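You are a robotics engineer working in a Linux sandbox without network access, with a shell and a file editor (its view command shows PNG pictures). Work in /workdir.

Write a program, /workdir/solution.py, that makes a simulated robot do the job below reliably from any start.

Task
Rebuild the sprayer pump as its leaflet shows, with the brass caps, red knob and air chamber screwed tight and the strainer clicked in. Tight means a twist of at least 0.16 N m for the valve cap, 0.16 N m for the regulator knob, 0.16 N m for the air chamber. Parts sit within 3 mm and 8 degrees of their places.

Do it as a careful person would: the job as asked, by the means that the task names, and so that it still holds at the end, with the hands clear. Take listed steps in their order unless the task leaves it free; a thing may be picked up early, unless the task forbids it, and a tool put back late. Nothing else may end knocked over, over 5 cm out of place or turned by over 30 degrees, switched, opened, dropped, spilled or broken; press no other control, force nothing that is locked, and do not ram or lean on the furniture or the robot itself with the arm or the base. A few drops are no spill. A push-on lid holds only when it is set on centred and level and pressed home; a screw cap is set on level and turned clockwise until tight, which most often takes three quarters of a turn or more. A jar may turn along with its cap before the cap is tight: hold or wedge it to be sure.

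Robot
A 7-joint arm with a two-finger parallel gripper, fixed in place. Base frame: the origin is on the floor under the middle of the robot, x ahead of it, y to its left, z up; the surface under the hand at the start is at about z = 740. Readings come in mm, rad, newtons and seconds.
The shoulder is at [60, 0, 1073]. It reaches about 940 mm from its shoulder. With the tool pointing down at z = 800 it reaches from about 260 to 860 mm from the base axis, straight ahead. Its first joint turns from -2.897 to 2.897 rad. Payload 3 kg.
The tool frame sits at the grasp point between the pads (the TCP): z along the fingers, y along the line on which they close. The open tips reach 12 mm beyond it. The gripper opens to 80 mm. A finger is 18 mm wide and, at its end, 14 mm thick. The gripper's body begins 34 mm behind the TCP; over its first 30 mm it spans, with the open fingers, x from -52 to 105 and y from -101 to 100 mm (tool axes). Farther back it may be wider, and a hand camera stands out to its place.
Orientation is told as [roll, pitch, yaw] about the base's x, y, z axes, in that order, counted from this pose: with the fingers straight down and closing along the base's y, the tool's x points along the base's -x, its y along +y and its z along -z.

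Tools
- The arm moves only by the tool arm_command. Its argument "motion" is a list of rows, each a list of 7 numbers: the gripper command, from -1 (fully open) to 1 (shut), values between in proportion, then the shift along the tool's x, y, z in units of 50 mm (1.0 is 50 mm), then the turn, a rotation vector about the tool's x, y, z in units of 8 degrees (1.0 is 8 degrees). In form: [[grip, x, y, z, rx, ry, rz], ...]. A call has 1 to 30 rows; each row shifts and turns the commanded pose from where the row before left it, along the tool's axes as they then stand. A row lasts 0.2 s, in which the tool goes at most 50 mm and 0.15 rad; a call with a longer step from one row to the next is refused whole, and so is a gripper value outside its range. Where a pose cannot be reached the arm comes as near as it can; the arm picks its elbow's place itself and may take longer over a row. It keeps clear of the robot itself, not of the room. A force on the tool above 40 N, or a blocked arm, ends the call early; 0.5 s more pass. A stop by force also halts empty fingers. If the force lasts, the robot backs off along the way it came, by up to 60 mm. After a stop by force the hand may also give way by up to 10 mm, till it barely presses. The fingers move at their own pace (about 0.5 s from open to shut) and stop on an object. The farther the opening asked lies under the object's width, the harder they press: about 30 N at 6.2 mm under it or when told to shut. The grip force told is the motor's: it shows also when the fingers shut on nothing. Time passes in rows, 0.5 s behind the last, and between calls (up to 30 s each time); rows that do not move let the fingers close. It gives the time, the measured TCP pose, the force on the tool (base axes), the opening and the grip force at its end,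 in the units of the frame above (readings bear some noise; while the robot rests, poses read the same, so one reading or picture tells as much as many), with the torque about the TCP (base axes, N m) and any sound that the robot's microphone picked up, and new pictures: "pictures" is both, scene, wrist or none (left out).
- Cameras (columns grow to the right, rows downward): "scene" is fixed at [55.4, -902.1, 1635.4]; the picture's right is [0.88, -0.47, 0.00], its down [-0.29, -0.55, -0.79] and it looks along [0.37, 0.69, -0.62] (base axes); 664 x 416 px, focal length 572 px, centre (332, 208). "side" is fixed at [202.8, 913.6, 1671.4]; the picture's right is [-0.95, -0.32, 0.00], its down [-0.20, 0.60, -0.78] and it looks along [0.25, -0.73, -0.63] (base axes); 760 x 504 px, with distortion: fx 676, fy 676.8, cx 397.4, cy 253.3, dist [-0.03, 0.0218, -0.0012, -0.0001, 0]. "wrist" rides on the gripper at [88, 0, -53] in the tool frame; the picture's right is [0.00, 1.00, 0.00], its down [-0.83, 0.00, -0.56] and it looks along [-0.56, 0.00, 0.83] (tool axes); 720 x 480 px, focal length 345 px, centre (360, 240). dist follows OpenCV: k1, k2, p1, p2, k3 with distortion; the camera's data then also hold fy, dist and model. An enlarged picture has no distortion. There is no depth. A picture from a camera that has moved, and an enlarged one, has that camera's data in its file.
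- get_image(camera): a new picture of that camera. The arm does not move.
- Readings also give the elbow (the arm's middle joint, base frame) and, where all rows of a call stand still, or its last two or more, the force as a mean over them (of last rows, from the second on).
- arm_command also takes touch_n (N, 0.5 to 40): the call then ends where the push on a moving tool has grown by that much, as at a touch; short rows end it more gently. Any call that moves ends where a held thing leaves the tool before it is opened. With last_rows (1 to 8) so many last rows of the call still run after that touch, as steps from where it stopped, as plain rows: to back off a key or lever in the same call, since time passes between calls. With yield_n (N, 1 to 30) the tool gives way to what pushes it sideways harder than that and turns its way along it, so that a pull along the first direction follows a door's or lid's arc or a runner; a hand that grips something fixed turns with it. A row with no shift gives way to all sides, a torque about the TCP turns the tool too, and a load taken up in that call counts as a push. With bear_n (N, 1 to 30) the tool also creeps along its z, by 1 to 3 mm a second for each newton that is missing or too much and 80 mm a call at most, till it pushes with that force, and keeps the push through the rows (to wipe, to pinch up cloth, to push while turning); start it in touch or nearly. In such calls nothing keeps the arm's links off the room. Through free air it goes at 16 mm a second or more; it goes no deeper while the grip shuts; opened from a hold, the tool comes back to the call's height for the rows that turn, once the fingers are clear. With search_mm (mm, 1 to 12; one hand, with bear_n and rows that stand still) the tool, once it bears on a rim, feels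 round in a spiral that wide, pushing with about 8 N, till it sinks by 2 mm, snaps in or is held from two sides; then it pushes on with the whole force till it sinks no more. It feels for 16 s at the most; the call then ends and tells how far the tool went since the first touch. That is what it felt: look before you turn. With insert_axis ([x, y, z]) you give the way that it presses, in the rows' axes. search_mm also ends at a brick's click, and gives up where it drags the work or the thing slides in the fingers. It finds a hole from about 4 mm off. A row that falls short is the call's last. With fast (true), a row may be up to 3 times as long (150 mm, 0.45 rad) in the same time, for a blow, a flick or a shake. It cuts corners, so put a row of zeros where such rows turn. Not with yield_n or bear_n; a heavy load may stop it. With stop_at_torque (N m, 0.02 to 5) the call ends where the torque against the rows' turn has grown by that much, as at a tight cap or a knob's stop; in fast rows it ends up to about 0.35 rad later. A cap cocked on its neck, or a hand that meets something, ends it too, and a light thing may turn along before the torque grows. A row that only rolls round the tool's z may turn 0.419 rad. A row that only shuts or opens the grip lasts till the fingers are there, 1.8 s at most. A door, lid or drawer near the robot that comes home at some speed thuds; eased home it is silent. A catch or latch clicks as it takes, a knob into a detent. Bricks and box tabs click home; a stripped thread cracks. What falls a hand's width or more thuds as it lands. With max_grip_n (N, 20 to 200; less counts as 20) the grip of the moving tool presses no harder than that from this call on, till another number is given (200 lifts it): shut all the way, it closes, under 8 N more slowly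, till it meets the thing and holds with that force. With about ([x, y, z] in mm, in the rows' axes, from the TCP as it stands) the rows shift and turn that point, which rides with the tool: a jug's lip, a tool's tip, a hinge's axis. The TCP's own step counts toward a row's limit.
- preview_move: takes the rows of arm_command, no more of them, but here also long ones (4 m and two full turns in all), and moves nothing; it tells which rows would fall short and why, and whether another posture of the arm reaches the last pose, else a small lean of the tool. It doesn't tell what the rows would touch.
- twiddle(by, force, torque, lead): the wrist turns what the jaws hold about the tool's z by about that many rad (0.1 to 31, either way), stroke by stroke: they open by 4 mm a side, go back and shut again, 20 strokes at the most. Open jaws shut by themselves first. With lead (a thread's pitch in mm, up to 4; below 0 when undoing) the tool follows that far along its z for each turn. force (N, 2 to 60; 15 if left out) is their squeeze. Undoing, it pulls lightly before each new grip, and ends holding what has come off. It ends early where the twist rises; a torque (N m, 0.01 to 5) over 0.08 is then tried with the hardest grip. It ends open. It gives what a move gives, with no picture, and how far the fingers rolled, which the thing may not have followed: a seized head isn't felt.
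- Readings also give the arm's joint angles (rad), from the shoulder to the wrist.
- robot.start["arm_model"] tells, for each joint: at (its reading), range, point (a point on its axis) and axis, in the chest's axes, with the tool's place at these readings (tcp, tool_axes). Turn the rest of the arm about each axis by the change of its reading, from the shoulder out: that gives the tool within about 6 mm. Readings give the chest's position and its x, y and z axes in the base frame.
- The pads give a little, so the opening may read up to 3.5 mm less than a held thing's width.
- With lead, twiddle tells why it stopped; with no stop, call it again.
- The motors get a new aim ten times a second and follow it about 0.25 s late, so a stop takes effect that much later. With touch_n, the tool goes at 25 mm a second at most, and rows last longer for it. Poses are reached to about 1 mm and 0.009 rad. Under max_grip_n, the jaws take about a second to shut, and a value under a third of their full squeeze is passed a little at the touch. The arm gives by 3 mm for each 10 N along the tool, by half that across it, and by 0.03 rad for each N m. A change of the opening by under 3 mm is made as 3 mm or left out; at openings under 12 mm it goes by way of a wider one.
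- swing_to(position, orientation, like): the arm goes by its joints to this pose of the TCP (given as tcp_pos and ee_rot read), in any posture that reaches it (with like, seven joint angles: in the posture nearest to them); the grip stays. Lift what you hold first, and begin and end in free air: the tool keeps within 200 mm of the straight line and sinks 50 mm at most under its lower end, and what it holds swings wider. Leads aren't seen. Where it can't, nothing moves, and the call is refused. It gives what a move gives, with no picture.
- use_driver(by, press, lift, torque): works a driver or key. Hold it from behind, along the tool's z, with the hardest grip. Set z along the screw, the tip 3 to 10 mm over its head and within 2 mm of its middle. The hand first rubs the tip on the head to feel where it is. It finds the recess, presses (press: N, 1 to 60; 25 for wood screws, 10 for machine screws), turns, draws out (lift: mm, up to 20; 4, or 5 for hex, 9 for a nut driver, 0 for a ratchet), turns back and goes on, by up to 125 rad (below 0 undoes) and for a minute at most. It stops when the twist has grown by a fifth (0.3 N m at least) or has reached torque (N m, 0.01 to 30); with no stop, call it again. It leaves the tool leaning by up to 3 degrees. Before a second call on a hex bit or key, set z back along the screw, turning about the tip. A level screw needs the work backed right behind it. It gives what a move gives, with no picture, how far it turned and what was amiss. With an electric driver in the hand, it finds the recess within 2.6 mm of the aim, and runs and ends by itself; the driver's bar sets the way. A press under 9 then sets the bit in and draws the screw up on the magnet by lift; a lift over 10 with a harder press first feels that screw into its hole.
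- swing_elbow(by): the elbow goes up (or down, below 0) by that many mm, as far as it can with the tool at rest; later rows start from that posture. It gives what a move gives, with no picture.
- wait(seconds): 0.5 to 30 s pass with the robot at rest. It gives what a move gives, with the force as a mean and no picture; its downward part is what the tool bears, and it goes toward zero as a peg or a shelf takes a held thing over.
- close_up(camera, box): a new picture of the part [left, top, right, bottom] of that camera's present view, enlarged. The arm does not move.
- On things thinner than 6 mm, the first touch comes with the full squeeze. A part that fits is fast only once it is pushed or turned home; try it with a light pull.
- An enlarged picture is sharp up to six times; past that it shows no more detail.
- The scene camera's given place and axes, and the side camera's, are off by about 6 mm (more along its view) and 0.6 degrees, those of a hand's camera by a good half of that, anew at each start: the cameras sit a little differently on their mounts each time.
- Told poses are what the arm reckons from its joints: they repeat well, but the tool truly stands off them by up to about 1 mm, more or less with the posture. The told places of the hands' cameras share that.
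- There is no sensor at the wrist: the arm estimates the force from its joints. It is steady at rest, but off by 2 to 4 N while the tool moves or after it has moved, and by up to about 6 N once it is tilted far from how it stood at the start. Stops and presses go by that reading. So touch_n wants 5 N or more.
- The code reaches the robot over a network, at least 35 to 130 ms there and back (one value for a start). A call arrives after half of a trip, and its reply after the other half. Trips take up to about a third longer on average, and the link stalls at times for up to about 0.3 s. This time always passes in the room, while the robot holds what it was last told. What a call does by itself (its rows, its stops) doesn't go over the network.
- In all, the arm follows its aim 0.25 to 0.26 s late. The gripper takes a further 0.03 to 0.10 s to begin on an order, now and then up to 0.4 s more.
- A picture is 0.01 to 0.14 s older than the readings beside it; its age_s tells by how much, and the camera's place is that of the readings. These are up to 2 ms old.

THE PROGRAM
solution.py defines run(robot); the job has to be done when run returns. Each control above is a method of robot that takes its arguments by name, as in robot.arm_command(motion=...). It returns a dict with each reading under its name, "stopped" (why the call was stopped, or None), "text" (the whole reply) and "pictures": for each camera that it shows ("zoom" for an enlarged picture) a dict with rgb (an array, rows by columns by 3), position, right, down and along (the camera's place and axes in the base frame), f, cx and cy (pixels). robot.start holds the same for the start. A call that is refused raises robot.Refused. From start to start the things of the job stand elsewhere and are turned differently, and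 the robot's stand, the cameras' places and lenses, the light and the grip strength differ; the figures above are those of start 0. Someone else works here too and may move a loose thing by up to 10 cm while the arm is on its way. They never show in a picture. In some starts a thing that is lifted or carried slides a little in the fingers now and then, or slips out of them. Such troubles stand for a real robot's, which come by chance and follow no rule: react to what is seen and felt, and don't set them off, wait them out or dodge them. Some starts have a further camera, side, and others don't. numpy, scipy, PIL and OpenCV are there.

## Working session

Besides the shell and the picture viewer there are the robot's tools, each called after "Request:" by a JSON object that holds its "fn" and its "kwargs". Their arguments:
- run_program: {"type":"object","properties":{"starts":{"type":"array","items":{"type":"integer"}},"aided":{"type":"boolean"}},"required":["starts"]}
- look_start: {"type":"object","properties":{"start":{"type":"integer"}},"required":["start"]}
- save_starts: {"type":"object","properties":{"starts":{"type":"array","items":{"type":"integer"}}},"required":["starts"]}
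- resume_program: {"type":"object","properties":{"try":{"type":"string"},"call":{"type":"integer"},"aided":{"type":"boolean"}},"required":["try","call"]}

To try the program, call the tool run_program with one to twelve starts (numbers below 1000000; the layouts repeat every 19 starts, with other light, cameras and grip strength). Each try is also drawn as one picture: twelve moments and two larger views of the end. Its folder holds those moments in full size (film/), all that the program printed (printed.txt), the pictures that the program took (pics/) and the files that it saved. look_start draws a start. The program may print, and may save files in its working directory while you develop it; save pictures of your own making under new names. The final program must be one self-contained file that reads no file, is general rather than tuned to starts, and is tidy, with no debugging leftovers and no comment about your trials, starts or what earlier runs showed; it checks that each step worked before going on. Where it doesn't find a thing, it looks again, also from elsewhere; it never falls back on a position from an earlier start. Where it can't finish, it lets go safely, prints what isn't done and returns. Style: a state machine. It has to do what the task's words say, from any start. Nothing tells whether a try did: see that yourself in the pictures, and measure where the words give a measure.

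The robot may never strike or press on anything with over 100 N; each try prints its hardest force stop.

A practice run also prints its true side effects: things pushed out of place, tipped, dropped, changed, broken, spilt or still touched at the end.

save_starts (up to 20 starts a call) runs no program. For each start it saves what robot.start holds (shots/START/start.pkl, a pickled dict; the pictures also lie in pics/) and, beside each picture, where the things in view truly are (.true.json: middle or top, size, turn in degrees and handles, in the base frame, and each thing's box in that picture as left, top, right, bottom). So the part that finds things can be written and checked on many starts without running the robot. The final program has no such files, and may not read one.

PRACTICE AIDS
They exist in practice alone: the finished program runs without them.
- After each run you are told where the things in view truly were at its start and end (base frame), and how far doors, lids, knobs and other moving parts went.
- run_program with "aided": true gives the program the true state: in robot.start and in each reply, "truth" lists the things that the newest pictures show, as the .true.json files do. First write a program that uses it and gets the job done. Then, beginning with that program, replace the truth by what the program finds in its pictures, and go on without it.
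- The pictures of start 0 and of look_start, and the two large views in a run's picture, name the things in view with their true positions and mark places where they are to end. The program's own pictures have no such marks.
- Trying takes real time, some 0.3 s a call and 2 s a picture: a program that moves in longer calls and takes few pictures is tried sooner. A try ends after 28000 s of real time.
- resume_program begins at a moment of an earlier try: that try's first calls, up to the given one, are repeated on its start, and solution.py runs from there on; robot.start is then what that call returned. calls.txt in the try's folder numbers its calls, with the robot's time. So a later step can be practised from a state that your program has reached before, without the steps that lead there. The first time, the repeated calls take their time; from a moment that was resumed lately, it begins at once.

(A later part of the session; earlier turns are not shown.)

```bash
cd /workdir && cat src/70_job.py
```

```text
# ------------------------------------------------------------------------------------- the job

VALVES = ("valve 1", "valve 2", "valve 3")
STEPS = ([(kind, port) for kind in (SEAT, BALL) for port in (*VALVES, "regulator")]
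         + [(kind, port) for kind in (CAGE, CAP) for port in VALVES]
         + [(PLUNGER, "regulator"), (SPRING, "regulator"), (KNOB, "regulator"), (STRAINER, "inlet"),
            (RING, "chamber"), (CHAMBER, "chamber")])
# The height of each kind's foot over the table once it is fitted.
HOME = {SEAT: 22.2, BALL: 28.3, CAGE: 31.2, CAP: 35.0, PLUNGER: 43.8, SPRING: 54.3, KNOB: 42.0, STRAINER: 26.1,
        RING: 35.3, CHAMBER: 39.0}
# The height of the foot at which the hand stops, for the kinds that are then turned or pressed home.
SET_ON = {CAP: 40.0, KNOB: 48.0, CHAMBER: 44.3, STRAINER: 27.3}
SCREWED = (CAP, KNOB, CHAMBER)
DROPPED = (SEAT, BALL, CAGE, RING)      # these are let go with the fingertips on the port's rim
# What a sunken part shows once it is home: circles that have or lack a colour.
# Each is (colour, least likeness, height, radius, whether it has the colour).
MARKS = {SEAT: (("blue", 0.0, 9.0, 8.5, True), ("blue", 0.3, 9.0, 13.5, False), ("blue", 0.7, 4.5, 2.0, False)),
         BALL: (("blue", 0.0, 2.9, 6.7, False),),
         RING: (("black", -0.95, 3.0, 17.5, True), ("black", 0.0, 11.7, 13.0, False))}
SEATED = 2.0            # a held part that stays higher than this over its place has met something
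LEAD = 2.0              # the pitch of the threads
STROKE = (-1.5, 1.0)    # the last joint's angles between which the hand turns a part, well clear of its ends
STROKES = 14            # far more than any of the threads takes
TWIST = 0.3             # N m; what the threads are tightened to
LEAST_TWIST = 0.2       # N m; what they must then be felt to bear
BOUNCE = 220.0          # a part that is lost nearer than this to the pump's middle may have come to lie on it
PATIENCE = 16           # setbacks in one step before the job is given up
# Camera places (pump's frame), yaws and pitches.
PORT_VIEWS = (((-70.0, 0.0, 200.0), 0.0, 0.0), ((20.0, -75.0, 240.0), 1.5, 0.5), ((-10.0, 0.0, 290.0), 0.0, 0.3),
              ((20.0, 75.0, 240.0), -1.5, 0.5))
TABLE_VIEWS = ([((-5.0, y, 330.0), 0.0, 0.0) for y in (300.0, 20.0, -270.0)]
               + [((-200.0, y, 380.0), 0.0, 0.38) for y in (-270.0, 20.0, 300.0)])
FURTHER_VIEWS = ([((x, y, 260.0), 1.57, 0.45) for x, y in (
    (-120.0, 330.0), (60.0, 330.0), (60.0, 130.0), (-120.0, 130.0),
    (-120.0, -90.0), (60.0, -90.0), (60.0, -330.0), (-120.0, -330.0))]
    + [((-290.0, y, 300.0), 0.0, 0.58) for y in (-400.0, -130.0, 150.0)])


class State(Enum):
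    FIND_PUMP = auto()      # locates the pump and calibrates the hand camera on its ports
    SURVEY = auto()         # looks the table over for the loose parts
    CHOOSE = auto()         # picks out the part to take next
    EXAMINE = auto()        # measures it from close by
    PICK = auto()           # takes it
    PUT_DOWN = auto()       # stands it up, or puts it where it is easier to get at
    INSERT = auto()         # brings it to its port
    SCREW = auto()          # turns it tight
    PRESS = auto()          # pushes it till it clicks
    CHECK = auto()          # makes sure that it is home
    NUDGE = auto()          # helps a seat or the ring down if it has stuck on the way
    REGRIP = auto()         # puts the fingers round any other part that is not home
    TAKE_OFF = auto()       # takes it off again
    SEARCH = auto()         # looks for a part that has fallen on the pump
    DRAG = auto()           # draws it out of a nook
    RESCUE = auto()         # takes it from there
    RECOVER = auto()        # gets the hand clear after a setback
    LEAVE = auto()          # lets go and goes up
    END = auto()


class Job:
    """The state machine: each state is a method that gives the next state."""

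    def __init__(self, robot):
        self.robot, self.arm, self.kinematics = robot, Arm(robot), Kinematics(robot.start)
        self.mount, self.cast = np.zeros(6), View(robot.start["pictures"]["wrist"]).colour_cast()
        self.bench = self.planner = None
        self.calibrated = self.surveyed = False
        self.first_looks = []               # poses round the pump, with what they showed before any part was touched
        self.todo, self.setbacks = list(STEPS), 0
        self.part = self.grasp = None       # the part in question and how it is taken
        self.out_of_turn = False            # whether it is only moved, before its own step is due
        self.doubted = None                 # where it stood when it last seemed to have been moved
        self.held = None                    # the same part in the tool's frame, while it is in the hand
        self.at_port = False                # whether it may have been left at its port
        self.fast = False                   # whether it has been felt to be tight, or heard to click
        self.lost_at = None                 # where to look first for a part that has gone
        self.tried = []                     # the yaws at which the hand has tried to rescue it

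    def run(self):
        state = State.FIND_PUMP
        while state is not State.END:
            try:
                state = getattr(self, state.name.lower())()
            except Exception as trouble:    # whatever went wrong, the hand must still be got clear
                print(f"{state.name.lower()}: {trouble}")
                self.arm.take_stock()
                self.setbacks += 1
                state = State.END if state is State.LEAVE else State.RECOVER
            if self.setbacks > PATIENCE and state not in (State.LEAVE, State.END):
                state = State.LEAVE
        for kind, port in self.todo:
            print(f"not done: the {kind.name} at the {port} port")

    # ---- looking and moving

    def picture(self):
        return View(self.robot.get_image(camera="wrist")["pictures"]["wrist"], self.mount, self.cast)

    def zoom(self, points, margin=0.0):
        """An enlarged picture of some points and what lies within a margin round them."""
        eye = self.arm.pos + self.arm.axes @ (CAMERA_AT + CAMERA_AXES @ self.mount[:3])
        seen = (points - eye) @ self.arm.axes @ CAMERA_AXES
        wide = self.robot.start["pictures"]["wrist"]
        pixels = (wide["cx"], wide["cy"]) + wide["f"] * seen[:, :2] / seen[:, 2:]
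        pad, size = wide["f"] * margin / seen[:, 2].mean(), np.array(np.shape(wide["rgb"])[1::-1])
        low = np.clip(pixels.min(axis=0) - pad, 0, size - 40)
        high = np.clip(pixels.max(axis=0) + pad, low + 40, size)
        reply = self.robot.close_up(camera="wrist", box=[int(v) for v in (*low, *high)])
        return View(reply["pictures"]["zoom"], self.mount, self.cast)

    def sight_of(self, part, margin):
        return self.bench.sight(self.zoom(part.points(), margin), self.arm.opening)

    def travel(self, goal, opening=None, rest=2):
        """Goes to a pose over everything in the way."""
        arm = self.arm
        widest = max(arm.opening, opening or 0.0)
        poses = self.planner.route(arm.aim, goal, widest, self.held)
        if poses is None:
            self.withdraw()
            poses = self.planner.route(arm.aim, goal, widest, self.held)
        if poses is None:
            raise Trouble("there is no free way")
        step = 45.0 if self.held is None else 30.0
        if poses[0][2] > arm.aim[2] + 1.0:
            arm.follow(poses[0], step=20.0)
        arm.width = arm.width if opening is None else opening
        if poses[-1][2] > goal[2] + 1.0:
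            arm.follow(*poses, step=step, rest=1)
            arm.follow(goal, step=15.0, rest=rest)
        else:
            arm.follow(*poses, goal, step=step, rest=rest)

    def withdraw(self):
        """Goes up and swings the arm into an easy posture."""
        arm = self.arm
        arm.rise(max(TABLE_Z + 210.0 - arm.aim[2], 1.0), step=20.0)
        arm.aim = make_pose(level(bearing(arm.pos)) * 500.0 + UP * (TABLE_Z + 260.0), bearing(arm.pos))
        arm.anchor(self.kinematics.solve(arm.aim))

    def look_at(self, spot, height, yaw=None):
        """Takes the camera over a spot, and there lets the arm regain its usual posture.

        After a setback it stands off to one side or another, since a glare may have spoilt the last look.
        """
        arm = self.arm
        yaw = bearing(spot) + np.clip(arm.aim[3] - bearing(spot), -1.6, 3.2) if yaw is None else yaw
        off = level(2.4 * self.setbacks / 0.5) * 25.0 * (self.setbacks > 1.0)
        self.travel(self.planner.look_pose(spot, yaw, 60.0, height, off), 60.0)
        posture = self.kinematics.solve(arm.aim)
        if posture is not None and abs(posture - arm.joints).max() > 0.35:
            arm.anchor(posture)

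    def hover(self, eye, yaw, pitch):
        """Takes the camera to a place high over the table, drawn in as far as the reach demands."""
        pump = self.bench.pump
        pose = camera_pose(pump.place(eye), pump.heading + yaw, pitch)
        for _ in range(20):
            if self.kinematics.reaches_past(pose, 15.0):
                break
            pose[:3] -= 10.0 * level(bearing(pose))
        self.travel(pose, 80.0)

    def carried(self):
        """The held part, in the base frame."""
        return in_room(self.held, self.arm.pos, self.arm.axes)

    def release(self, width):
        """Lets the held part go and rises clear of it."""
        arm, top = self.arm, self.carried().points()[:, 2].max()
        arm.open(width)
        self.held = None
        arm.rise(max(top + TIP + 8.0 - arm.pos[2], 8.0))

    def fitted_part(self, step=None):
        """The part of a step, by default of the present one, where it is to end."""
        kind, port = step or self.todo[0]
        return Part.resting(kind, self.bench.pump.rim(port), UP, self.bench.pump.origin[2] + HOME[kind])

    def over_port(self, height, yaw, opening):
        """Brings the empty fingertips to a height over the rim of the present step's port."""
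        rim = self.bench.pump.rim(self.todo[0][1])
        self.travel(make_pose(rim + UP * (height + TIP), yaw_at(rim, yaw)), opening)
        return rim

    # ---- finding things

    def find_pump(self):
        arm = self.arm
        arm.rise(max(TABLE_Z + 200.0 - arm.aim[2], 1.0), step=30.0)
        arm.anchor()
        views = [View(self.robot.start["pictures"][camera]) for camera in ("wrist", "scene")]
        if self.setbacks:
            side = (0.0, 0.5, -0.5)[self.setbacks % 3]
            arm.follow(make_pose(at_height(level(side) * 520.0, 1120.0), side), rest=2)
            views = [self.picture(), View(self.robot.get_image(camera="scene")["pictures"]["scene"])]
        _, pump = max(map(spot_pump, views), key=lambda found: found[0])
        if pump is None:
            raise Trouble("the pump is not in sight")
        self.bench = Bench(pump)
        self.planner, views, self.first_looks = Planner(self.kinematics, self.bench), [], []
        for eye, yaw, pitch in PORT_VIEWS:
            self.hover(eye, yaw, pitch)
            views.append(self.zoom(pump.place(corners((-65.0, -105.0, 20.0), (65.0, 105.0, 55.0)))))
            self.first_looks.append((arm.aim.copy(), self.picture()))
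        pump, mount, agree = calibrate(views, pump)
        if agree < 0.7:
            raise Trouble("the pump's ports are not where they seemed")
        for _, view in self.first_looks:
            view.remount(mount)
        self.bench.pump, self.mount, self.calibrated, self.setbacks = pump, mount, True, 0
        return State.SURVEY

    def survey(self):
        """Looks where a part was lost, then over the table, then from other sides, till no part is missing."""
        bench, places = self.bench, TABLE_VIEWS + FURTHER_VIEWS
        if not self.surveyed:
            views = []
            for place in TABLE_VIEWS:
                self.hover(*place)
                views.append(self.picture())
            bench.leaflet = Leaflet.find([Sight(view, 80.0) for view in views[:3]], bench.pump)
            for view in views:
                bench.update(bench.sight(view, 80.0))
            self.surveyed, places = True, FURTHER_VIEWS
        if self.lost_at is not None:
            spot, self.lost_at = at_height(self.lost_at, bench.pump.origin[2]), None
            self.look_at(spot, 280.0)
            bench.update(bench.sight(self.picture(), 60.0))
            if self.part.kind in bench.missing() and apart(spot, bench.pump.origin) < BOUNCE:
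                return State.SEARCH
        for place in places:
            if not bench.missing():
                break
            self.hover(*place)
            bench.update(bench.sight(self.picture(), 80.0))
        return State.CHOOSE

    def choose(self):
        """Takes on the easiest part of the kind that is due, or else one that has to be moved first."""
        if not self.todo:
            return State.LEAVE
        planner, (kind, _) = self.planner, self.todo[0]
        stock = self.bench.stock(kind)
        if not stock and self.bench.surplus() and self.setbacks < 6.0:      # it may have been taken for another kind
            self.grasp, self.part, self.out_of_turn = None, replace(self.bench.surplus()[0], kind=kind), False
            return State.EXAMINE
        if not stock:
            self.bench.refuted, self.at_port = [], True     # it may have fallen into its place
            self.setbacks += 1
            raise Trouble(f"no {kind.name} is in sight")

        def options(parts, shift_only):
            self.out_of_turn = shift_only
            return [(grasp, part) for part in parts if (grasp := planner.grasp(part, shift_only=shift_only))]

        found = (options(self.walled_in_later(), True) or options(stock, False)
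                 or options([blocker for part in stock for blocker in planner.blockers(part)], True))
        if found:
            self.grasp, self.part = max(found, key=lambda o: (o[0].purpose is Purpose.FIT, o[0].merit + o[1].trust))
        else:
            print(f"no {kind.name} seems within reach")
            self.grasp, self.part, self.out_of_turn, planner.thorough = None, stock[0], False, True
            self.setbacks += 1
            if self.setbacks > 2.0 and kind in self.bench.upset:
                return self.lose(self.part.centre)
        return State.EXAMINE

    def walled_in_later(self):
        """The parts of the last steps that the arm could not get at over the tall knob and strainer."""
        if self.setbacks > 3 or (KNOB, "regulator") not in self.todo[1:]:
            return []
        fitted = [self.fitted_part(step) for step in STEPS[:-1]]
        later = Planner(self.kinematics, replace(self.bench, loose=[], fitted=fitted))
        return [part for kind in (STRAINER, CHAMBER) for part in self.bench.stock(kind) if later.grasp(part) is None]

    def examine(self):
        """Looks at the chosen part and its neighbours from close by, and plans the grasp anew."""
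< truncated lines 281-411 >
... State.SCREW
        self.release(opening)
        return State.CHECK

    def shift_in_hand(self):
        """By how much the ring has shifted in the fingers. A seat that has shifted would jam, so it is taken anew."""
        part = self.carried()
        seen, agree = fit_outline(part, [self.sight_of(part, 8.0)], np.eye(3)[:2], spread=2.5)
        shift = seen.centre - part.centre
        self.note(f"shift {(shift @ self.arm.axes)[:2].round(1)} {agree:.2f}")
        if part.kind is RING:
            return shift * (agree > 0.35)
        if (agree < 0.6 or np.linalg.norm(shift) > 1.8) and self.setbacks < 3:
            raise Trouble("the seat has slid in the fingers")
        return np.zeros(3)

    def screw(self):
        arm, part = self.arm, self.fitted_part()
        self.held, arm.span, self.fast, stops = None, None, False, 0
        for _ in range(STROKES):
            tight = False
            if arm.twiddle(by=float(max(STROKE[1] - arm.joints[6], 0.3)), force=20.0, torque=TWIST, lead=LEAD):
                tight, stops = arm.feel_twist(LEAST_TWIST), stops + 1
                self.note(f"tight {tight}")
            self.fast = arm.let_go(self.grasp.span + 9.0) and tight     # peeling a pad off may have loosened it
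            if self.fast or stops > 2:
                break
            arm.roll_to(STROKE[0])
        arm.rise(part.at(part.kind.height)[2] + TIP + 16.0 - arm.pos[2])
        arm.aim[4] = 0.0
        arm.anchor()
        return State.CHECK

    def press(self):
        arm, start = self.arm, self.arm.aim.copy()
        while "snap" not in arm.heard and arm.force[2] < 31.0 and arm.aim[2] > start[2] - 20.0:
            arm.push(1.5, rest=2)
        self.note(f"pressed {arm.heard}")
        arm.ease_off()
        self.fast = "snap" in arm.heard
        if not self.fast:
            raise Trouble("the strainer has not clicked")
        self.release(self.grasp.span + 6.0)
        return State.CHECK

    def check(self):
        part = self.fitted_part()
        high = self.look_into_port(part) if part.kind in MARKS else self.feel_for_top(part)
        if abs(high) < 2.3 and (self.fast or part.kind not in (*SCREWED, STRAINER)):
            self.bench.fitted.append(part)
            self.todo.pop(0)
            self.setbacks, self.at_port, self.fast, self.planner.thorough, self.tried = 0, False, False, False, []
            return State.CHOOSE
        self.setbacks += 1
        self.part = replace(part, centre=part.centre + UP * max(high, 0.0))
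        print(f"the {part.kind.name} is not {'home' if high > -2.3 else 'at its port'}")
        if high <= -2.3 or part.kind is RING or self.setbacks % 5.0 >= 4.0:
            return self.lose(part.centre)
        return State.NUDGE if part.kind in MARKS else State.REGRIP

    def look_into_port(self, part):
        """By how much a sunken part seems too high: 0 if it is home, far below that if it is not there.

        One that lies on the rim can seem home from one side, so after any doubt it has to from two.
        """
        rim, first, passes = self.bench.pump.rim(self.todo[0][1]), self.arm.aim[3], 0
        slant = 0.47 if part.kind is RING else 10.0 / (rim[2] - self.bench.pump.origin[2] - BORE_FLOOR)
        for turn in (0.0, 1.1, 2.2):
            yaw = yaw_at(rim, first - np.copysign(turn, first - bearing(rim) - YAW_MIDDLE))
            self.travel(camera_pose(rim + 185.0 * (UP - slant * level(yaw)), yaw), 60.0)
            view = self.zoom(part.points(), 22.0)
            shares = mark_shares(part, rim, view)
            self.note(f"check {np.round(shares, 2)} {port_share(part, rim, view):.2f}", view)
            passes += min(shares) > 0.7
            if passes == (2 if turn or self.setbacks else 1):
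                return 0.0
        return rim[2] - part.bottom if part.kind is not BALL and port_share(part, rim, view) > 0.08 else -np.inf

    def feel_for_top(self, part):
        """By how much the top of a part that stands out of its port is too high."""
        arm, top = self.arm, part.at(part.kind.height)
        rim = self.bench.pump.rim(self.todo[0][1])
        if apart(arm.pos, top) > 10.0 or abs(arm.aim[4]) > 0.1:
            self.over_port(top[2] - rim[2] + 25.0, bearing(top), arm.opening)
        arm.width = 0.0
        arm.follow(make_pose(at_height(top, arm.aim[2]), arm.aim[3]), rest=3)
        high = arm.land(top[2] + TIP - 5.0, 6.0) - TIP - top[2]
        self.note(f"touch {high:.1f}")
        arm.rise(15.0)
        arm.anchor()
        return high

    def nudge(self):
        """Centres the ring between the fingers, from two sides, or presses a seat in with them shut."""
        arm, heading = self.arm, self.bench.pump.heading
        if self.part.kind is RING:
            for yaw in (heading - np.pi / 4, heading + np.pi / 4):
                rim = self.over_port(12.0, yaw, 54.0)
                arm.land(rim[2] + TIP - 7.0)
                arm.open(2.0 * RING.radius - 1.0)
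                arm.open(50.0)
                arm.rise(20.0)
        else:
            rim = self.over_port(16.0, heading + 0.8 * (self.setbacks % 3.0 - 1.0), 0.0)
            arm.land(rim[2] + TIP - 1.0, 14.0)
            self.note("poked")
            arm.rise(rim[2] + TIP + 15.0 - arm.aim[2], step=5.0)
            arm.anchor()
        return State.CHECK

    def regrip(self):
        """A part that is well down its thread is turned on; any other is taken off."""
        part = self.part
        self.grasp = self.planner.at_port(part)
        if self.grasp is None:
            return self.lose(part.centre)
        self.come_over()
        self.straddle()
        threaded = part.kind in SCREWED and part.bottom < self.fitted_part().bottom + 3.5
        return State.SCREW if threaded and self.setbacks < 6.0 else State.TAKE_OFF

    def take_off(self):
        arm, part = self.arm, self.part
        if part.kind in SCREWED:
            for _ in range(2):
                if arm.twiddle(by=-31.0, force=30.0, lead=-LEAD):
                    break
            part.centre[2] += arm.pos[2] - self.grasp.pose[2]
        self.lift()
        self.at_port = False
        arm.rise(25.0)
        arm.aim[4] = 0.0
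        arm.anchor()
        return State.PUT_DOWN

    # ---- setbacks and the end

    def lose(self, spot):
        """Notes where the part was last known to be; gives the state in which to look for it."""
        self.lost_at, self.at_port = spot, False
        self.bench.upset.add(self.part.kind)
        return State.SEARCH if self.setbacks > 3.0 and apart(spot, self.bench.pump.origin) < BOUNCE else State.SURVEY

    def search(self):
        bench, kind, views, self.lost_at = self.bench, self.part.kind, [], None
        for pose, _ in self.first_looks:
            self.travel(pose, 80.0)
            views.append(self.picture())
        stray = Stray(kind, [view for _, view in self.first_looks], views, bench)
        cloud = stray.cloud()
        self.note("search", (views, cloud))
        if cloud is None and self.part in bench.loose and self.part.match > 0.6:
            cloud = self.part.points(48)
        if cloud is None:
            return State.SURVEY
        if kind is RING:
            self.part = stray.ring(cloud.mean(axis=0))
            self.note("ringfit")
            if apart(self.part.centre, self.fitted_part().centre) < 9.0:
                return State.NUDGE
            cloud, holds = self.part.rings([(2.0, 15.7), (2.0, 19.7)], 72), holds_on_ring(self.part)
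        else:
            self.part = Part.resting(kind, cloud.mean(axis=0), UP, np.percentile(cloud[:, 2], 10.0))
            holds = holds_across(kind, cloud)
        bench.swap([part for part in bench.loose
                    if part not in bench.others(kind) and apart(part.centre, self.part.centre) < kind.radius + 6.0])
        self.planner.thorough = True
        self.grasp = self.planner.fishing(cloud, holds, self.tried)
        self.note("plan")
        x, y, _ = bench.pump.local(self.part.centre)
        if kind is SEAT and abs(x) < 28.0 and abs(y) < 46.0:
            return State.DRAG
        return State.SURVEY if self.grasp is None else State.RESCUE

    def drag(self):
        """Draws a seat that has sunk among the pipes to where the fingers get round it."""
        arm, pump = self.arm, self.bench.pump
        goal = pump.place((0.0, np.copysign(58.0, pump.local(self.part.centre)[1]), 0.0))
        stance = self.planner.dragging(self.part, goal)
        if stance is None:
            raise Trouble("there is no room for the fingertips on the seat")
        self.setbacks += 1
        self.travel(raised(stance.pose, 45.0), 0.0)
        arm.land(stance.pose[2] - 5.0, 7.0)
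        self.note("on top")
        arm.send(arm.rows_through([make_pose(at_height(goal, arm.aim[2]), arm.aim[3])], 2.0), bear_n=7.0)
        self.note("dragged")
        arm.take_stock()
        arm.rise(45.0)
        arm.anchor()
        return State.SEARCH

    def rescue(self):
        arm, grasp, kind = self.arm, self.grasp, self.part.kind
        self.tried.append(grasp.pose[3])
        self.travel(raised(grasp.pose, 45.0), grasp.opening)
        arm.land(grasp.pose[2] - 5.0, 7.0)
        arm.ease_off()
        self.held = in_hand(self.part, arm.pos, arm.axes)
        self.note(f"landed {arm.pos[2] - grasp.pose[2]:.1f} depth {TIP - self.held.centre[2]:.1f}")
        shoulders = self.held.rings([(0.7 * min(kind.height, 2.0 * kind.radius), RING_WALL * (kind is RING))])
        shoulder = shoulders[np.linalg.norm(shoulders * (3.0, 1.0, 0.0), axis=1).argmin()]
        if shoulder[2] < TIP and arm.seize():       # shutting on its very edge would wedge the fingers
            self.note("seized")
            return State.PUT_DOWN
        print(f"the fingers hold no {kind.name}")
        self.held = None
        self.setbacks += 1
        arm.open(grasp.opening)
        arm.rise(45.0)
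        arm.anchor()
        return State.SEARCH if len(self.tried) % 3 else State.SURVEY

    def recover(self):
        arm = self.arm
        if not self.calibrated:
            return State.FIND_PUMP
        if self.held is not None and arm.holding():
            arm.rise(25.0)
            arm.anchor()
            self.at_port = False
            if self.grasp.purpose is Purpose.FIT or self.setbacks > 3:
                self.grasp.purpose = Purpose.SHIFT
            return State.PUT_DOWN
        spot, lost, self.held = arm.pos, self.held is not None, None
        if lost and self.part.kind is self.todo[0][0] and apart(spot, self.fitted_part().centre) < 45.0:
            self.at_port = True
        arm.open(max(arm.opening + 6.0, 36.0 if self.at_port else 25.0))
        arm.rise(max(self.bench.pump.origin[2] + 130.0 - arm.pos[2], 10.0), step=15.0)
        arm.anchor(self.kinematics.solve(arm.aim))
        if self.at_port:
            return State.CHECK
        upset = self.part is not None and self.part.kind in self.bench.upset
        return self.lose(spot) if lost or upset else State.SURVEY

    def leave(self):
        arm = self.arm
        if arm.holding():
            arm.lower(TABLE_Z + TIP, 6.0, 3.0)
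        arm.open(arm.opening + 12.0)
        arm.rise(max(TABLE_Z + 200.0 - arm.pos[2], 10.0), step=20.0)
        return State.END

    def note(self, *what):
        pass


def has_moved(part, sight):
    """Whether a sight shows that a part is no longer where it was measured."""
    if sight.shown_share(part) < 0.4:
        return False
    seen, agree = fit_resting(part, [sight])
    shifted = apart(seen.centre, part.centre) > 2.5 or seen.axis @ part.axis < 0.99
    return sight.colour_share(part) < 0.45 or (agree > 0.5 and shifted)


def lightness(view):
    return np.log(cv2.GaussianBlur(view.rgb, (0, 0), 1.0).sum(axis=2) + 24.0)


def shows_foot(part, view):
    """Whether the end of a cage, cap or knob that is taken for its top is really its open foot."""
    radii, light = (2.0, 7.0) if part.kind is CAGE else np.arange(12.0, 16.3, 0.25), lightness(view)
    rings = np.array([sample(light, view.project(part.rings([(part.kind.height, radius)], 36))) for radius in radii])
    if part.kind is CAGE:       # its top has a dark spot in the middle
        return np.median(rings[1] - rings[0]) < 0.6
    return np.mean(np.max(rings[4:] - rings[:-4], axis=0) > 0.06) > 0.36    # the foot shows the edge of its thread


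def by_pattern(part, sight, cages_left):
    """Measures a lying cage or spring anew. Their outlines are alike, and as long as wide; their patterns are not."""
    if part.kind not in (CAGE, SPRING) or not part.lying:
        return part
    light, spots = lightness(sight.view), sight.view.on_plane(sight.view.grid(), part.bottom + 18.0)[..., :2]
    inside = np.linalg.norm(spots - part.centre[:2], axis=-1) < 9.0
    _, labels = cv2.connectedComponents((light < np.percentile(light[inside], 75.0) - 0.8).astype(np.uint8))
    for label in np.flatnonzero(np.bincount(labels[inside])[1:] > 20) + 1:
        spreads, axes = np.linalg.eigh(np.cov(spots[labels == label].T))
        width, length = np.sqrt(12.0 * spreads)
        if cages_left and 2.0 < width < 4.2 and 9.8 < length < 12.0:    # a dark window along a cage's axis
            cage, agree = fit_resting(Part.resting(CAGE, part.centre, (*axes[:, 1], 0.0), part.bottom), [sight])
            return replace(cage, match=max(part.match, agree))
    slopes = sum(np.gradient(light, axis=i)[inside, None] * unit(np.gradient(spots, axis=i)[inside]) for i in (0, 1))
    spreads, axes = np.linalg.eigh(np.cov(slopes.T))
    if part.kind is CAGE or spreads[1] < 4.0 * spreads[0]:
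        return part
    steel = (sight.like["steel"] > 0.9) & (np.linalg.norm(spots - part.centre[:2], axis=-1) < 17.0)
    middle = np.median(sight.view.on_plane(sight.view.grid()[steel], part.centre[2]), axis=0)
    return replace(part, centre=middle, axis=np.append(axes[:, 1], 0.0), match=max(part.match, 0.7))  # across its coils


def mark_shares(part, rim, view):
    """For each mark of a part that is home, how much of it a view shows, of what the port's neck leaves to be seen."""
    like, shares = likeness(view), []
    for colour, least, height, radius, wanted in MARKS[part.kind]:
        pixels = view.project(part.rings([(height, radius)], 48))
        crossing = np.linalg.norm(view.on_plane(pixels, rim[2]) - rim, axis=1)
        seen = crossing > min(NECK_RADIUS + 0.5, radius - 1.0) if part.kind is RING else crossing < BORE_RADIUS - 2.5
        shares.append(float(np.mean((sample(like[colour], pixels[seen]) > least) == wanted)))
    return shares


def port_share(part, rim, view):
    """The share of a port's mouth, or for the ring of its surroundings, that has a part's colour."""
    radii = np.arange(12.0, 22.0) if part.kind is RING else np.arange(1.0, 11.0)
    pixels = view.project(rim + np.vstack([circle(32) * radius for radius in radii]))
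    return float(np.mean(sample(likeness(view)[part.kind.pieces[0][0]], pixels) > 0.5))


def run(robot):
    Job(robot).run()
```

```bash
cd /workdir && sed -n 278,415p src/70_job.py
```

```text
    def examine(self):
        """Looks at the chosen part and its neighbours from close by, and plans the grasp anew."""
        bench, guess, yaw = self.bench, self.part, self.grasp and self.grasp.pose[3]
        self.look_at(guess.centre, 180.0, yaw)
        bench.update(bench.sight(self.picture(), self.arm.opening))
        sight = self.sight_of(guess, 22.0)
        found = [by_pattern(part, sight, bench.left(CAGE)) for part in find_parts(sight, bench) if overlap(part, guess)]
        found = [part for part in found if part.match > 0.4]
        bench.swap([part for part in bench.loose if overlap(part, guess)])
        if not found:
            print(f"the {guess.kind.name} is not where it was")
            bench.refuted += [guess] if guess.match and guess.trust < CLOSE_TRUST else []
            self.setbacks += 0.5
            return self.lose(guess.centre) if guess.kind in bench.missing() else State.SURVEY
        part = found[0]
        if part.kind in LIES_FROM and not part.lying:
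            part.axis = -UP if shows_foot(replace(part, axis=UP), sight.view) else UP
        self.part = replace(part, trust=part.match * 1.5)
        self.note("exam", sight)
        bench.swap([], [self.part])
        if part.kind is not guess.kind:
            self.setbacks += 0.5
            return State.SURVEY
        if part.lying and part.kind in LIES_FROM:
            self.tell_ends(guess.axis)
        self.grasp = self.planner.grasp(self.part, yaw, self.out_of_turn)
        return State.PICK if self.grasp else State.CHOOSE

    def tell_ends(self, likely):
        """Finds out which end of a lying cage, cap or knob is its top, by a slanting look at one of them."""
        part = self.part
        part.axis = np.copysign(1.0, part.axis @ likely) * part.axis
        for end in (part.axis, -part.axis):
            pose = camera_pose(part.centre + 185.0 * UP + 125.0 * end, yaw_at(part.centre, np.arctan2(*-end[1::-1])))
            if self.planner.can_look_from(pose, 60.0):
                self.travel(pose, 60.0)
                part.axis = -end if shows_foot(replace(part, axis=end), self.zoom(part.points(), 14.0)) else end
                self.note(f"ends {part.axis.round(1)}")
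                return

    # ---- handling a part

    def pick(self):
        part = self.part
        self.come_over()
        sight = self.sight_of(part, 12.0)
        self.bench.hide_foreground(sight, part)
        self.note("pre", sight)
        if has_moved(part, sight) and (self.doubted is None or apart(self.doubted, part.centre) > 1.5):
            print(f"the {part.kind.name} seems to have been moved")
            self.doubted = part.centre
            self.setbacks += 0.5
            return State.EXAMINE
        self.straddle()
        self.lift()
        return State.INSERT if self.grasp.purpose is Purpose.FIT else State.PUT_DOWN

    def come_over(self):
        """Brings the open fingers just over the part."""
        grasp = self.grasp
        clear = self.bench.terrain(4.0).shortfall(placed(hand_points(grasp.opening), grasp.pose))
        above = max(clear, self.part.points()[:, 2].max() - grasp.pose[2] + TIP + 6.0)
        self.travel(raised(grasp.pose, above), grasp.opening)

    def straddle(self):
        """Lowers them round it. For the flat ring they go on till they touch what it lies on."""
        arm = self.arm
        if arm.lower(self.grasp.pose[2] + 2.0, 9.0, 5.0):
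            raise Trouble("the fingers have met something")
        arm.rise(-2.0, rest=1)
        arm.settle(self.grasp.pose[:3], 0.4)
        if self.part.kind is RING:
            floor = self.part.bottom + lowest_tip(arm.aim[4])
            if arm.land(floor - 1.5, 6.0) > floor + 2.2:
                raise Trouble("the fingers stand on the ring or on something beside it")
            arm.ease_off()

    def lift(self):
        arm, part = self.arm, self.part
        if not arm.close(self.grasp.span):
            raise Trouble(f"the fingers hold no {part.kind.name}")
        self.held = in_hand(part, arm.pos, arm.axes)
        if abs(self.held.centre[1]) < RING_WALL / 2:
            self.held.centre[1] = 0.0           # the fingers have centred it
        self.bench.swap([part])
        arm.rise(12.0, step=6.0)

    def put_down(self):
        arm = self.arm
        pose = self.planner.put_down(self.held, self.grasp.purpose, arm.aim)
        self.travel(raised(pose, 10.0))
        self.note("down")
        arm.lower(pose[2] - 0.5, 6.0, 1.5)
        part = self.planner.come_to_rest(self.carried(), self.grasp.purpose)
        self.release(self.grasp.opening + 2.0)
        self.setbacks += 0.5
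        if not self.part.match:     # it has not been seen how it sat in the fingers
            self.lost_at = part.centre
            return State.SURVEY
        self.bench.swap([], [part])
        return State.CHOOSE

    def insert(self):
        arm, bench, (kind, port) = self.arm, self.bench, self.todo[0]
        rim, reach = bench.pump.rim(port), self.held.at(0.0)[2]
        tops = [part.at(part.kind.height)[2] for part in bench.fitted if apart(part.centre, rim) < 10.0]
        entry = max([rim[2], *tops])
        foot, opening = bench.pump.origin[2] + SET_ON.get(kind, HOME[kind]), self.grasp.span + 6.0
        if kind in DROPPED:
            foot = max(foot, rim[2] + TIP - reach)
            opening = 16.0 if kind is RING else max(opening, 2.0 * NECK_RADIUS + 5.0)
        pose = self.planner.stance(self.held, at_height(rim, foot), opening, arm.aim[3])
        self.travel(raised(pose, entry - foot + 13.0), rest=1)
        self.note("over")
        if kind in (SEAT, RING):
            pose[:3] -= self.shift_in_hand()
        arm.heard, self.at_port = "", True
        if not arm.lower(pose[2] + entry - foot + 2.0, 9.0, 4.0):
            arm.follow(make_pose(at_height(pose, arm.aim[2]), pose[3]), rest=1)
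            arm.settle(raised(pose, entry - foot + 1.5)[:3], 0.25)
        high = arm.land(pose[2] - 2.0) - pose[2]
        self.note(f"in high {high:.1f}")
        if high > SEATED and kind is not RING:
            arm.feel_for_hole(8.0, 5.0)
            high = arm.land(pose[2] - 2.0) - pose[2]
            self.note(f"felt high {high:.1f} off {(arm.pos - pose[:3])[:2].round(1)}")
            if high > SEATED:
                raise Trouble(f"the {kind.name} does not go in")
        if kind is STRAINER:
            return State.PRESS
        arm.ease_off()
        if kind in SCREWED:
            return State.SCREW
        self.release(opening)
        return State.CHECK

    def shift_in_hand(self):
```

```bash
cd /workdir && cat src/20_arm.py; cat dev/tilt.py dev/res3.py; cat build.sh
```

```text
# ------------------------------------------------------------------------------------- the arm

# Balls that fill the forearm: the share of the way from wrist to elbow, and how far they stand out to its left.
FOREARM = ((0.0, -12.0), (0.0, 35.0), (0.0, 75.0), (0.15, 0.0), (0.15, 65.0), (0.3, 50.0), (0.45, 20.0), (0.6, 0.0),
           (0.8, 0.0))
BOWL = np.vstack([circle(int(26 * np.cos(angle))) * np.cos(angle) - UP * np.sin(angle)
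                  for angle in np.arange(0.0, 1.5, 0.24)])      # the lower half of a unit ball


class Kinematics:
    """Works out postures from the arm's model, with the elbow up."""

    def __init__(self, start):
        model, chest = start["arm_model"], np.array(start["chest position"], float)
        axes = np.array(start["chest axes"], float)
        self.at, self.limits = np.array(model["at"]), np.array(model["range"]) + (0.06, -0.06)
        self.limits[2:5] = (-1.0, 1.0), (0.62, self.limits[3, 1]), (-1.4, 1.4)  # elbow up and bent, wrist not flipped
        self.points, self.axes = chest + np.array(model["point"]) @ axes, np.array(model["axis"]) @ axes
        self.tcp, self.tool = chest + np.array(model["tcp"]) @ axes, (np.array(model["tool_axes"]) @ axes).T

    def forward(self, joints):
        """The joints' points and axes, the TCP and the tool's axes."""
        turns = Rotation.from_rotvec(self.axes * (joints - self.at)[:, None]).as_matrix()
        turn, shift, points, axes = np.eye(3), np.zeros(3), [], []
        for point, axis, own in zip(self.points, self.axes, turns):
            points.append(turn @ point + shift)
            axes.append(turn @ axis)
            turn = turn @ own
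            shift = points[-1] - turn @ point
        return np.array(points), np.array(axes), turn @ self.tcp + shift, turn @ self.tool

    def out_of_range(self, pose):
        """A quick test for poses beyond the stretched arm, or so near that the folded one could not rise from them."""
        along = tool_axes(*pose[3:])[:, 2]
        span = pose[:3] - 207.0 * along - self.points[0]
        return (np.hypot(span @ along, np.linalg.norm(np.cross(span, along)) - 88.0) > 716.5
                or np.hypot(*span[:2]) + 88.0 * along[2] < 235.0)

    def solve(self, pose, joints=None):
        """The joint angles for a pose, starting from given ones; None if it is out of reach."""
        if joints is None:
            nearer = pose[:3] - 0.25 * apart(pose, self.points[0]) * level(bearing(pose)) + UP * 60.0
            level_tool = make_pose(nearer, pose[3])
            joints = np.array([bearing(pose), 0.3, 0.0, 2.0, 0.0, 0.85, bearing(pose) - pose[3]])
            for share in (0.0, 0.5):
                joints = self.approach(level_tool + share * (pose - level_tool), joints, 5)[0]
        joints, reached = self.approach(pose, joints, 30)
        return joints if reached else None

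    def reaches_past(self, pose, by):
        """Whether a pose is within reach with some millimetres to spare."""
        return self.solve(pose + (*level(bearing(pose)) * by, 0.0, 0.0)) is not None

    def rises_from(self, pose):
        """Whether the tool can go straight up from a pose, as far as it must to travel."""
        return all(self.solve(raised(pose, by)) is not None for by in (45.0, 90.0))

    def approach(self, pose, joints, rounds):
        goal = tool_axes(*pose[3:])
        for _ in range(rounds):
            points, axes, tcp, tool = self.forward(joints)
            miss = np.r_[(pose[:3] - tcp) / 300.0, Rotation.from_matrix(goal @ tool.T).as_rotvec()]
            if np.linalg.norm(miss) < 0.002:
                return joints, True
            at_limit = np.min(abs(joints[:, None] - self.limits), axis=1) < 1e-6
            ease = np.where(at_limit, 0.2, 1.0) * (1, 1, 0.3, 1, 1, 1, 1)
            slopes = np.hstack([np.cross(axes, tcp - points) / 300.0, axes]).T * ease
            step = slopes.T @ np.linalg.solve(slopes @ slopes.T + 1e-4 * np.eye(6), miss) * ease
            joints = np.clip(joints + step / max(1.0, abs(step).max() / 0.35), *self.limits.T)
        return joints, False

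    def links(self, joints):
        """Points on the underside of the forearm and the wrist."""
        points, axes, _, _ = self.forward(joints)
        elbow, wrist, head = points[3], points[5], points[6] - axes[6] * ((points[6] - points[5]) @ axes[6])
        middles = [(wrist + (elbow - wrist) * share + axes[5] * aside, 60.0) for share, aside in FOREARM]
        middles += [(head + axes[6] * along, 52.0) for along in (-15.0, 30.0, 70.0)]
        return np.vstack([middle + radius * BOWL for middle, radius in middles])


class Arm:
    """Absolute moves on top of the robot's relative rows.

    aim is the commanded pose, width the commanded opening and span the width of a firmly held part.
    """

    def __init__(self, robot):
        self.robot, self.heard = robot, ""
        self.read(robot.start)
        self.take_stock()
        self.width, self.span = self.opening, None

    def read(self, reply):
        self.reply = reply
        self.pos = np.array(reply["tcp_pos"], float)
        self.axes = Rotation.from_euler("xyz", reply["ee_rot"]).as_matrix() @ tool_axes(0.0)
        self.joints = np.array(reply["joint angles"], float)
        self.opening = reply["opening"]
        self.force = np.array(reply.get("mean force", reply["wrist_force"]), float)
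        self.heard += str(reply.get("heard", ""))
        return reply

    def take_stock(self):
        """Takes the measured pose for the commanded one, after a call that ended who knows where."""
        near = bearing(self.pos) - self.joints[6]
        yaw = near + wrap(np.arctan2(-self.axes[0, 1], self.axes[1, 1]) - near)
        self.aim = make_pose(self.pos, yaw, np.arctan2(self.axes[2, 0], -self.axes[2, 2]))

    def anchor(self, joints=None):
        """Sets the robot's commanded pose to the one counted here, in a given posture. Only in free air."""
        joints = self.joints if joints is None else joints
        self.read(self.robot.swing_to(position=self.aim[:3].tolist(), like=joints.tolist(),
                                      orientation=[0.0, float(self.aim[4]), float(wrap(self.aim[3]))]))

    def row(self, shift=(0.0, 0.0, 0.0), turn=(0.0, 0.0, 0.0)):
        grip = np.clip(1.0 - self.width / 40.0, -1.0, 1.0)
        return [float(v) for v in (grip, *np.divide(shift, 50.0), *np.divide(turn, np.radians(8.0)))]

    def rows_through(self, poses, step):
        rows, last = [], self.aim
        for pose in poses:
            change = pose - last
            count = int(np.ceil(max(np.linalg.norm(change[:3]) / step, np.hypot(*change[3:]) / 0.14, 1e-6)))
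            for i in range(count):
                a, b = last + change * i / count, last + change * (i + 1) / count
                axes = tool_axes(*a[3:])
                turn = Rotation.from_matrix(axes.T @ tool_axes(*b[3:])).as_rotvec()
                rows.append(self.row(axes.T @ (b - a)[:3], turn))
            last = pose
        return rows

    def send(self, rows, **options):
        """Runs rows; gives the reason why they were cut short, if they were."""
        for i in range(0, len(rows), 30):
            stopped = self.read(self.robot.arm_command(motion=rows[i:i + 30], **options))["stopped"]
            if self.span is not None and not self.holding():
                raise Trouble("the part has slipped out of the fingers")
            if "out of reach" in self.reply["text"]:
                raise Trouble("the arm fell short of its goal")
            if stopped:
                return stopped
        return None

    def follow(self, *poses, step=45.0, rest=0):
        """Goes through free air by way of poses, then rests for some rows."""
        stopped = self.send(self.rows_through(poses, step) + [self.row()] * rest)
        self.aim = poses[-1].copy()
        if stopped:
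            raise Trouble(stopped)

    def rise(self, by, step=10.0, rest=0):
        self.follow(raised(self.aim, by), step=step, rest=rest)

    def lower(self, z, touch, step):
        """Goes straight down till the TCP is at a height; tells whether a touch of so many newtons came first."""
        goal = raised(self.aim, z - self.pos[2])
        touched = self.send(self.rows_through([goal], step), touch_n=touch) is not None
        self.aim = raised(goal, self.pos[2] - goal[2]) if touched else goal
        return touched

    def push(self, by, rest):
        """Presses on downward by some millimetres, unless a jolt cuts that short."""
        goal = raised(self.aim, -by)
        jolted = self.send(self.rows_through([goal], by + 1.0) + [self.row()] * rest)
        self.aim = raised(goal, self.pos[2] - goal[2]) if jolted else goal

    def land(self, z, touch=9.0):
        """Goes slowly down to a height, or onto what lies in the way; gives the height reached."""
        self.push(1.5 if self.lower(z, touch, 1.5) else 0.0, rest=1)
        return self.pos[2]

    def ease_off(self):
        """Stops pressing down."""
        if self.aim[2] < self.pos[2] - 0.5:
            self.rise(self.pos[2] - self.aim[2], step=3.0)

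    def settle(self, pos, within=0.3):
        """Nudges the tool, against the joints' friction, till it stands at pos."""
        for _ in range(4):
            miss = pos - self.pos
            if np.linalg.norm(miss * (1.0, 1.0, 0.5)) < within:
                break
            self.follow(self.aim + (*miss * 0.8, 0.0, 0.0), rest=1)

    def feel_for_hole(self, push, radius):
        """Bears down and feels round for the way in."""
        self.send([self.row()] * 3, bear_n=push, search_mm=radius)
        self.take_stock()

    def twiddle(self, **how):
        """Turns what stands between the fingers; gives the reason why it stopped, if it did."""
        stopped = self.read(self.robot.twiddle(**how))["stopped"]
        self.take_stock()
        self.width = self.opening
        return stopped

    def roll_to(self, angle):
        """Turns the hand about its own axis till the last joint stands at an angle."""
        turn = angle - self.joints[6]
        count = int(abs(turn) / 0.3) + 1
        stopped = self.send([self.row(turn=(0.0, 0.0, turn / count))] * count + [self.row()])
        self.take_stock()
        if stopped:
            raise Trouble(stopped)

    def feel_twist(self, least):
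        """Grips hard and turns clockwise by small steps; tells whether the thing bears that twist."""
        self.width = 0.0
        self.send([self.row()] * 3)
        idle, twist = self.reply["ft_torque"][2], 0.0
        for _ in range(6):
            stopped = self.send([self.row(turn=(0.0, 0.0, 0.01)), self.row(), self.row()])
            twist = self.reply["ft_torque"][2] - idle
            if stopped or twist >= least:
                break
        self.take_stock()
        return twist >= least

    def open(self, width):
        self.width, self.span = min(width, 80.0), None
        self.send([self.row()])

    def let_go(self, width):
        """Opens the fingers round a thing that is fixed; tells whether they came off it cleanly.

        A pad that sticks to it draws the hand aside. It is peeled off with a pull and a small clockwise turn.
        """
        for peels in range(4):
            pos, opening, aim = self.pos, self.opening, self.aim
            self.open(width)
            if apart(self.pos, pos) < 2.0:
                return not peels
            away = 7.0 * np.sign(width - opening) * unit(at_height(pos - self.pos, 0.0))
            self.open(width + 10.0)
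            self.follow(*(aim + (*away, turn, 0.0) for turn in (0.0, -0.1, -0.2)), rest=1)
            self.follow(aim, rest=1)
        return False

    def close(self, span):
        """Shuts the fingers firmly on a thing of that width; tells whether they hold such a thing."""
        self.width = span - 7.0
        self.send([self.row()] * 2)
        self.span = span if span - 4.0 < self.opening < span + 2.0 else None
        return self.span is not None

    def seize(self):
        """Shuts the fingers slowly on a thing of any width; tells whether it comes along under a light pull."""
        self.width = 0.0
        jolted = self.send([self.row()] * 4, max_grip_n=20.0)
        self.width = self.opening if jolted else 0.0
        self.send([self.row()], max_grip_n=200.0)
        self.take_stock()
        self.span = 6.0 if self.opening > 3.0 and not jolted else None
        return self.span is not None and not self.lower(self.pos[2] + 20.0, 14.0, 3.0)

    def holding(self):
        return self.span is not None and self.opening > self.span - 4.0
# dev: logs the true offset and tilt of each part once it is fitted
def setup(job):
    check=job.check
    def checked():
        step=job.todo[0]; n=len(job.todo); part=job.fitted_part(); state=check()
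        if len(job.todo)<n and step[0] not in (BALL,):
            job.look_at(part.centre,190.0); job.picture()
            for k in ([step[0]]+[PLUNGER]*(step[0] in (SPRING,KNOB))+[SPRING]*(step[0] is KNOB)):
                p=job.fitted_part((k,step[1])); t=_near(job,k,p.centre)
                L('TILT',step[0].name.split()[-1],k.name.split()[-1],t and (R(np.array(t['centre'])-p.centre),t['tilt']))
        return state
    job.check=checked
# resume snippet: tilt of the plunger after release, touch and a sideways push
def run(robot):
    spy=Spy(robot); arm=Arm(spy); arm.width=4.8; rng=np.random.default_rng(0)
    yaw=arm.aim[3]; mid=np.array([697.85,12.0,809.7])
    def tilt():
        spy.get_image(camera='wrist'); T=[t for t in spy.truth if 'plunger' in t['name']]
        return T and f"{T[0]['tilt']}({T[0]['centre'][0]-698:.0f},{T[0]['centre'][1]-12:.0f})"
    arm.rise(6.0); arm.aim=make_pose(mid+UP*14,yaw); arm.anchor()
    for i,off in enumerate([0,0,0,0.5,0.5,0.5,1.0,1.0,1.0,1.6,1.6,1.6,2.5,2.5,2.5,3.5,3.5,3.5]):
        d=level(i*2.4); p=mid+d*off
        arm.follow(make_pose(p+UP*13,yaw),rest=1); arm.settle(p+UP*13,0.25)
        arm.land(p[2]-2.0); arm.ease_off(); s=f'off {off} at{R((arm.pos-mid)[:2])} held {tilt()}'
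        arm.open(17.8); arm.rise(22.0); s+=f' released {tilt()}'
        arm.width=0.0; arm.follow(make_pose(at_height(mid+d*0.7,arm.aim[2]),yaw),rest=3); arm.land(819.5,6.0); arm.rise(15.0); s+=f' touched {tilt()}'
        if i%3==2:
            arm.land(819.5,6.0); arm.follow(arm.aim+(*level(i*1.0)*6.0,0,0),step=1.5); arm.rise(15.0); s+=f' dragged {tilt()}'
        L(s)
        arm.width=24.0; arm.aim=make_pose(mid+UP*30,yaw); arm.anchor(); arm.open(24.0); arm.lower(mid[2],9.0,5.0); arm.settle(mid,0.4)
        if not arm.close(11.8): L('no hold'); break
        arm.rise(13.0,step=4.0)
#!/bin/bash
# with snippets: dev build; without: the clean program (notes stripped)
cd /workdir; cat src/*.py > dev/lib.py
if [ $# -gt 0 ]; then cat dev/lib.py "$@" > solution.py; else python - <<'PY'
import re
s=open('dev/lib.py').read()
s=s.replace('\n    def note(self, *what):\n        pass\n','')
s=re.sub(r'(?m)^ +self\.note\(.*\)\n','',s)
open('solution.py','w').write(s)
PY
fi
```

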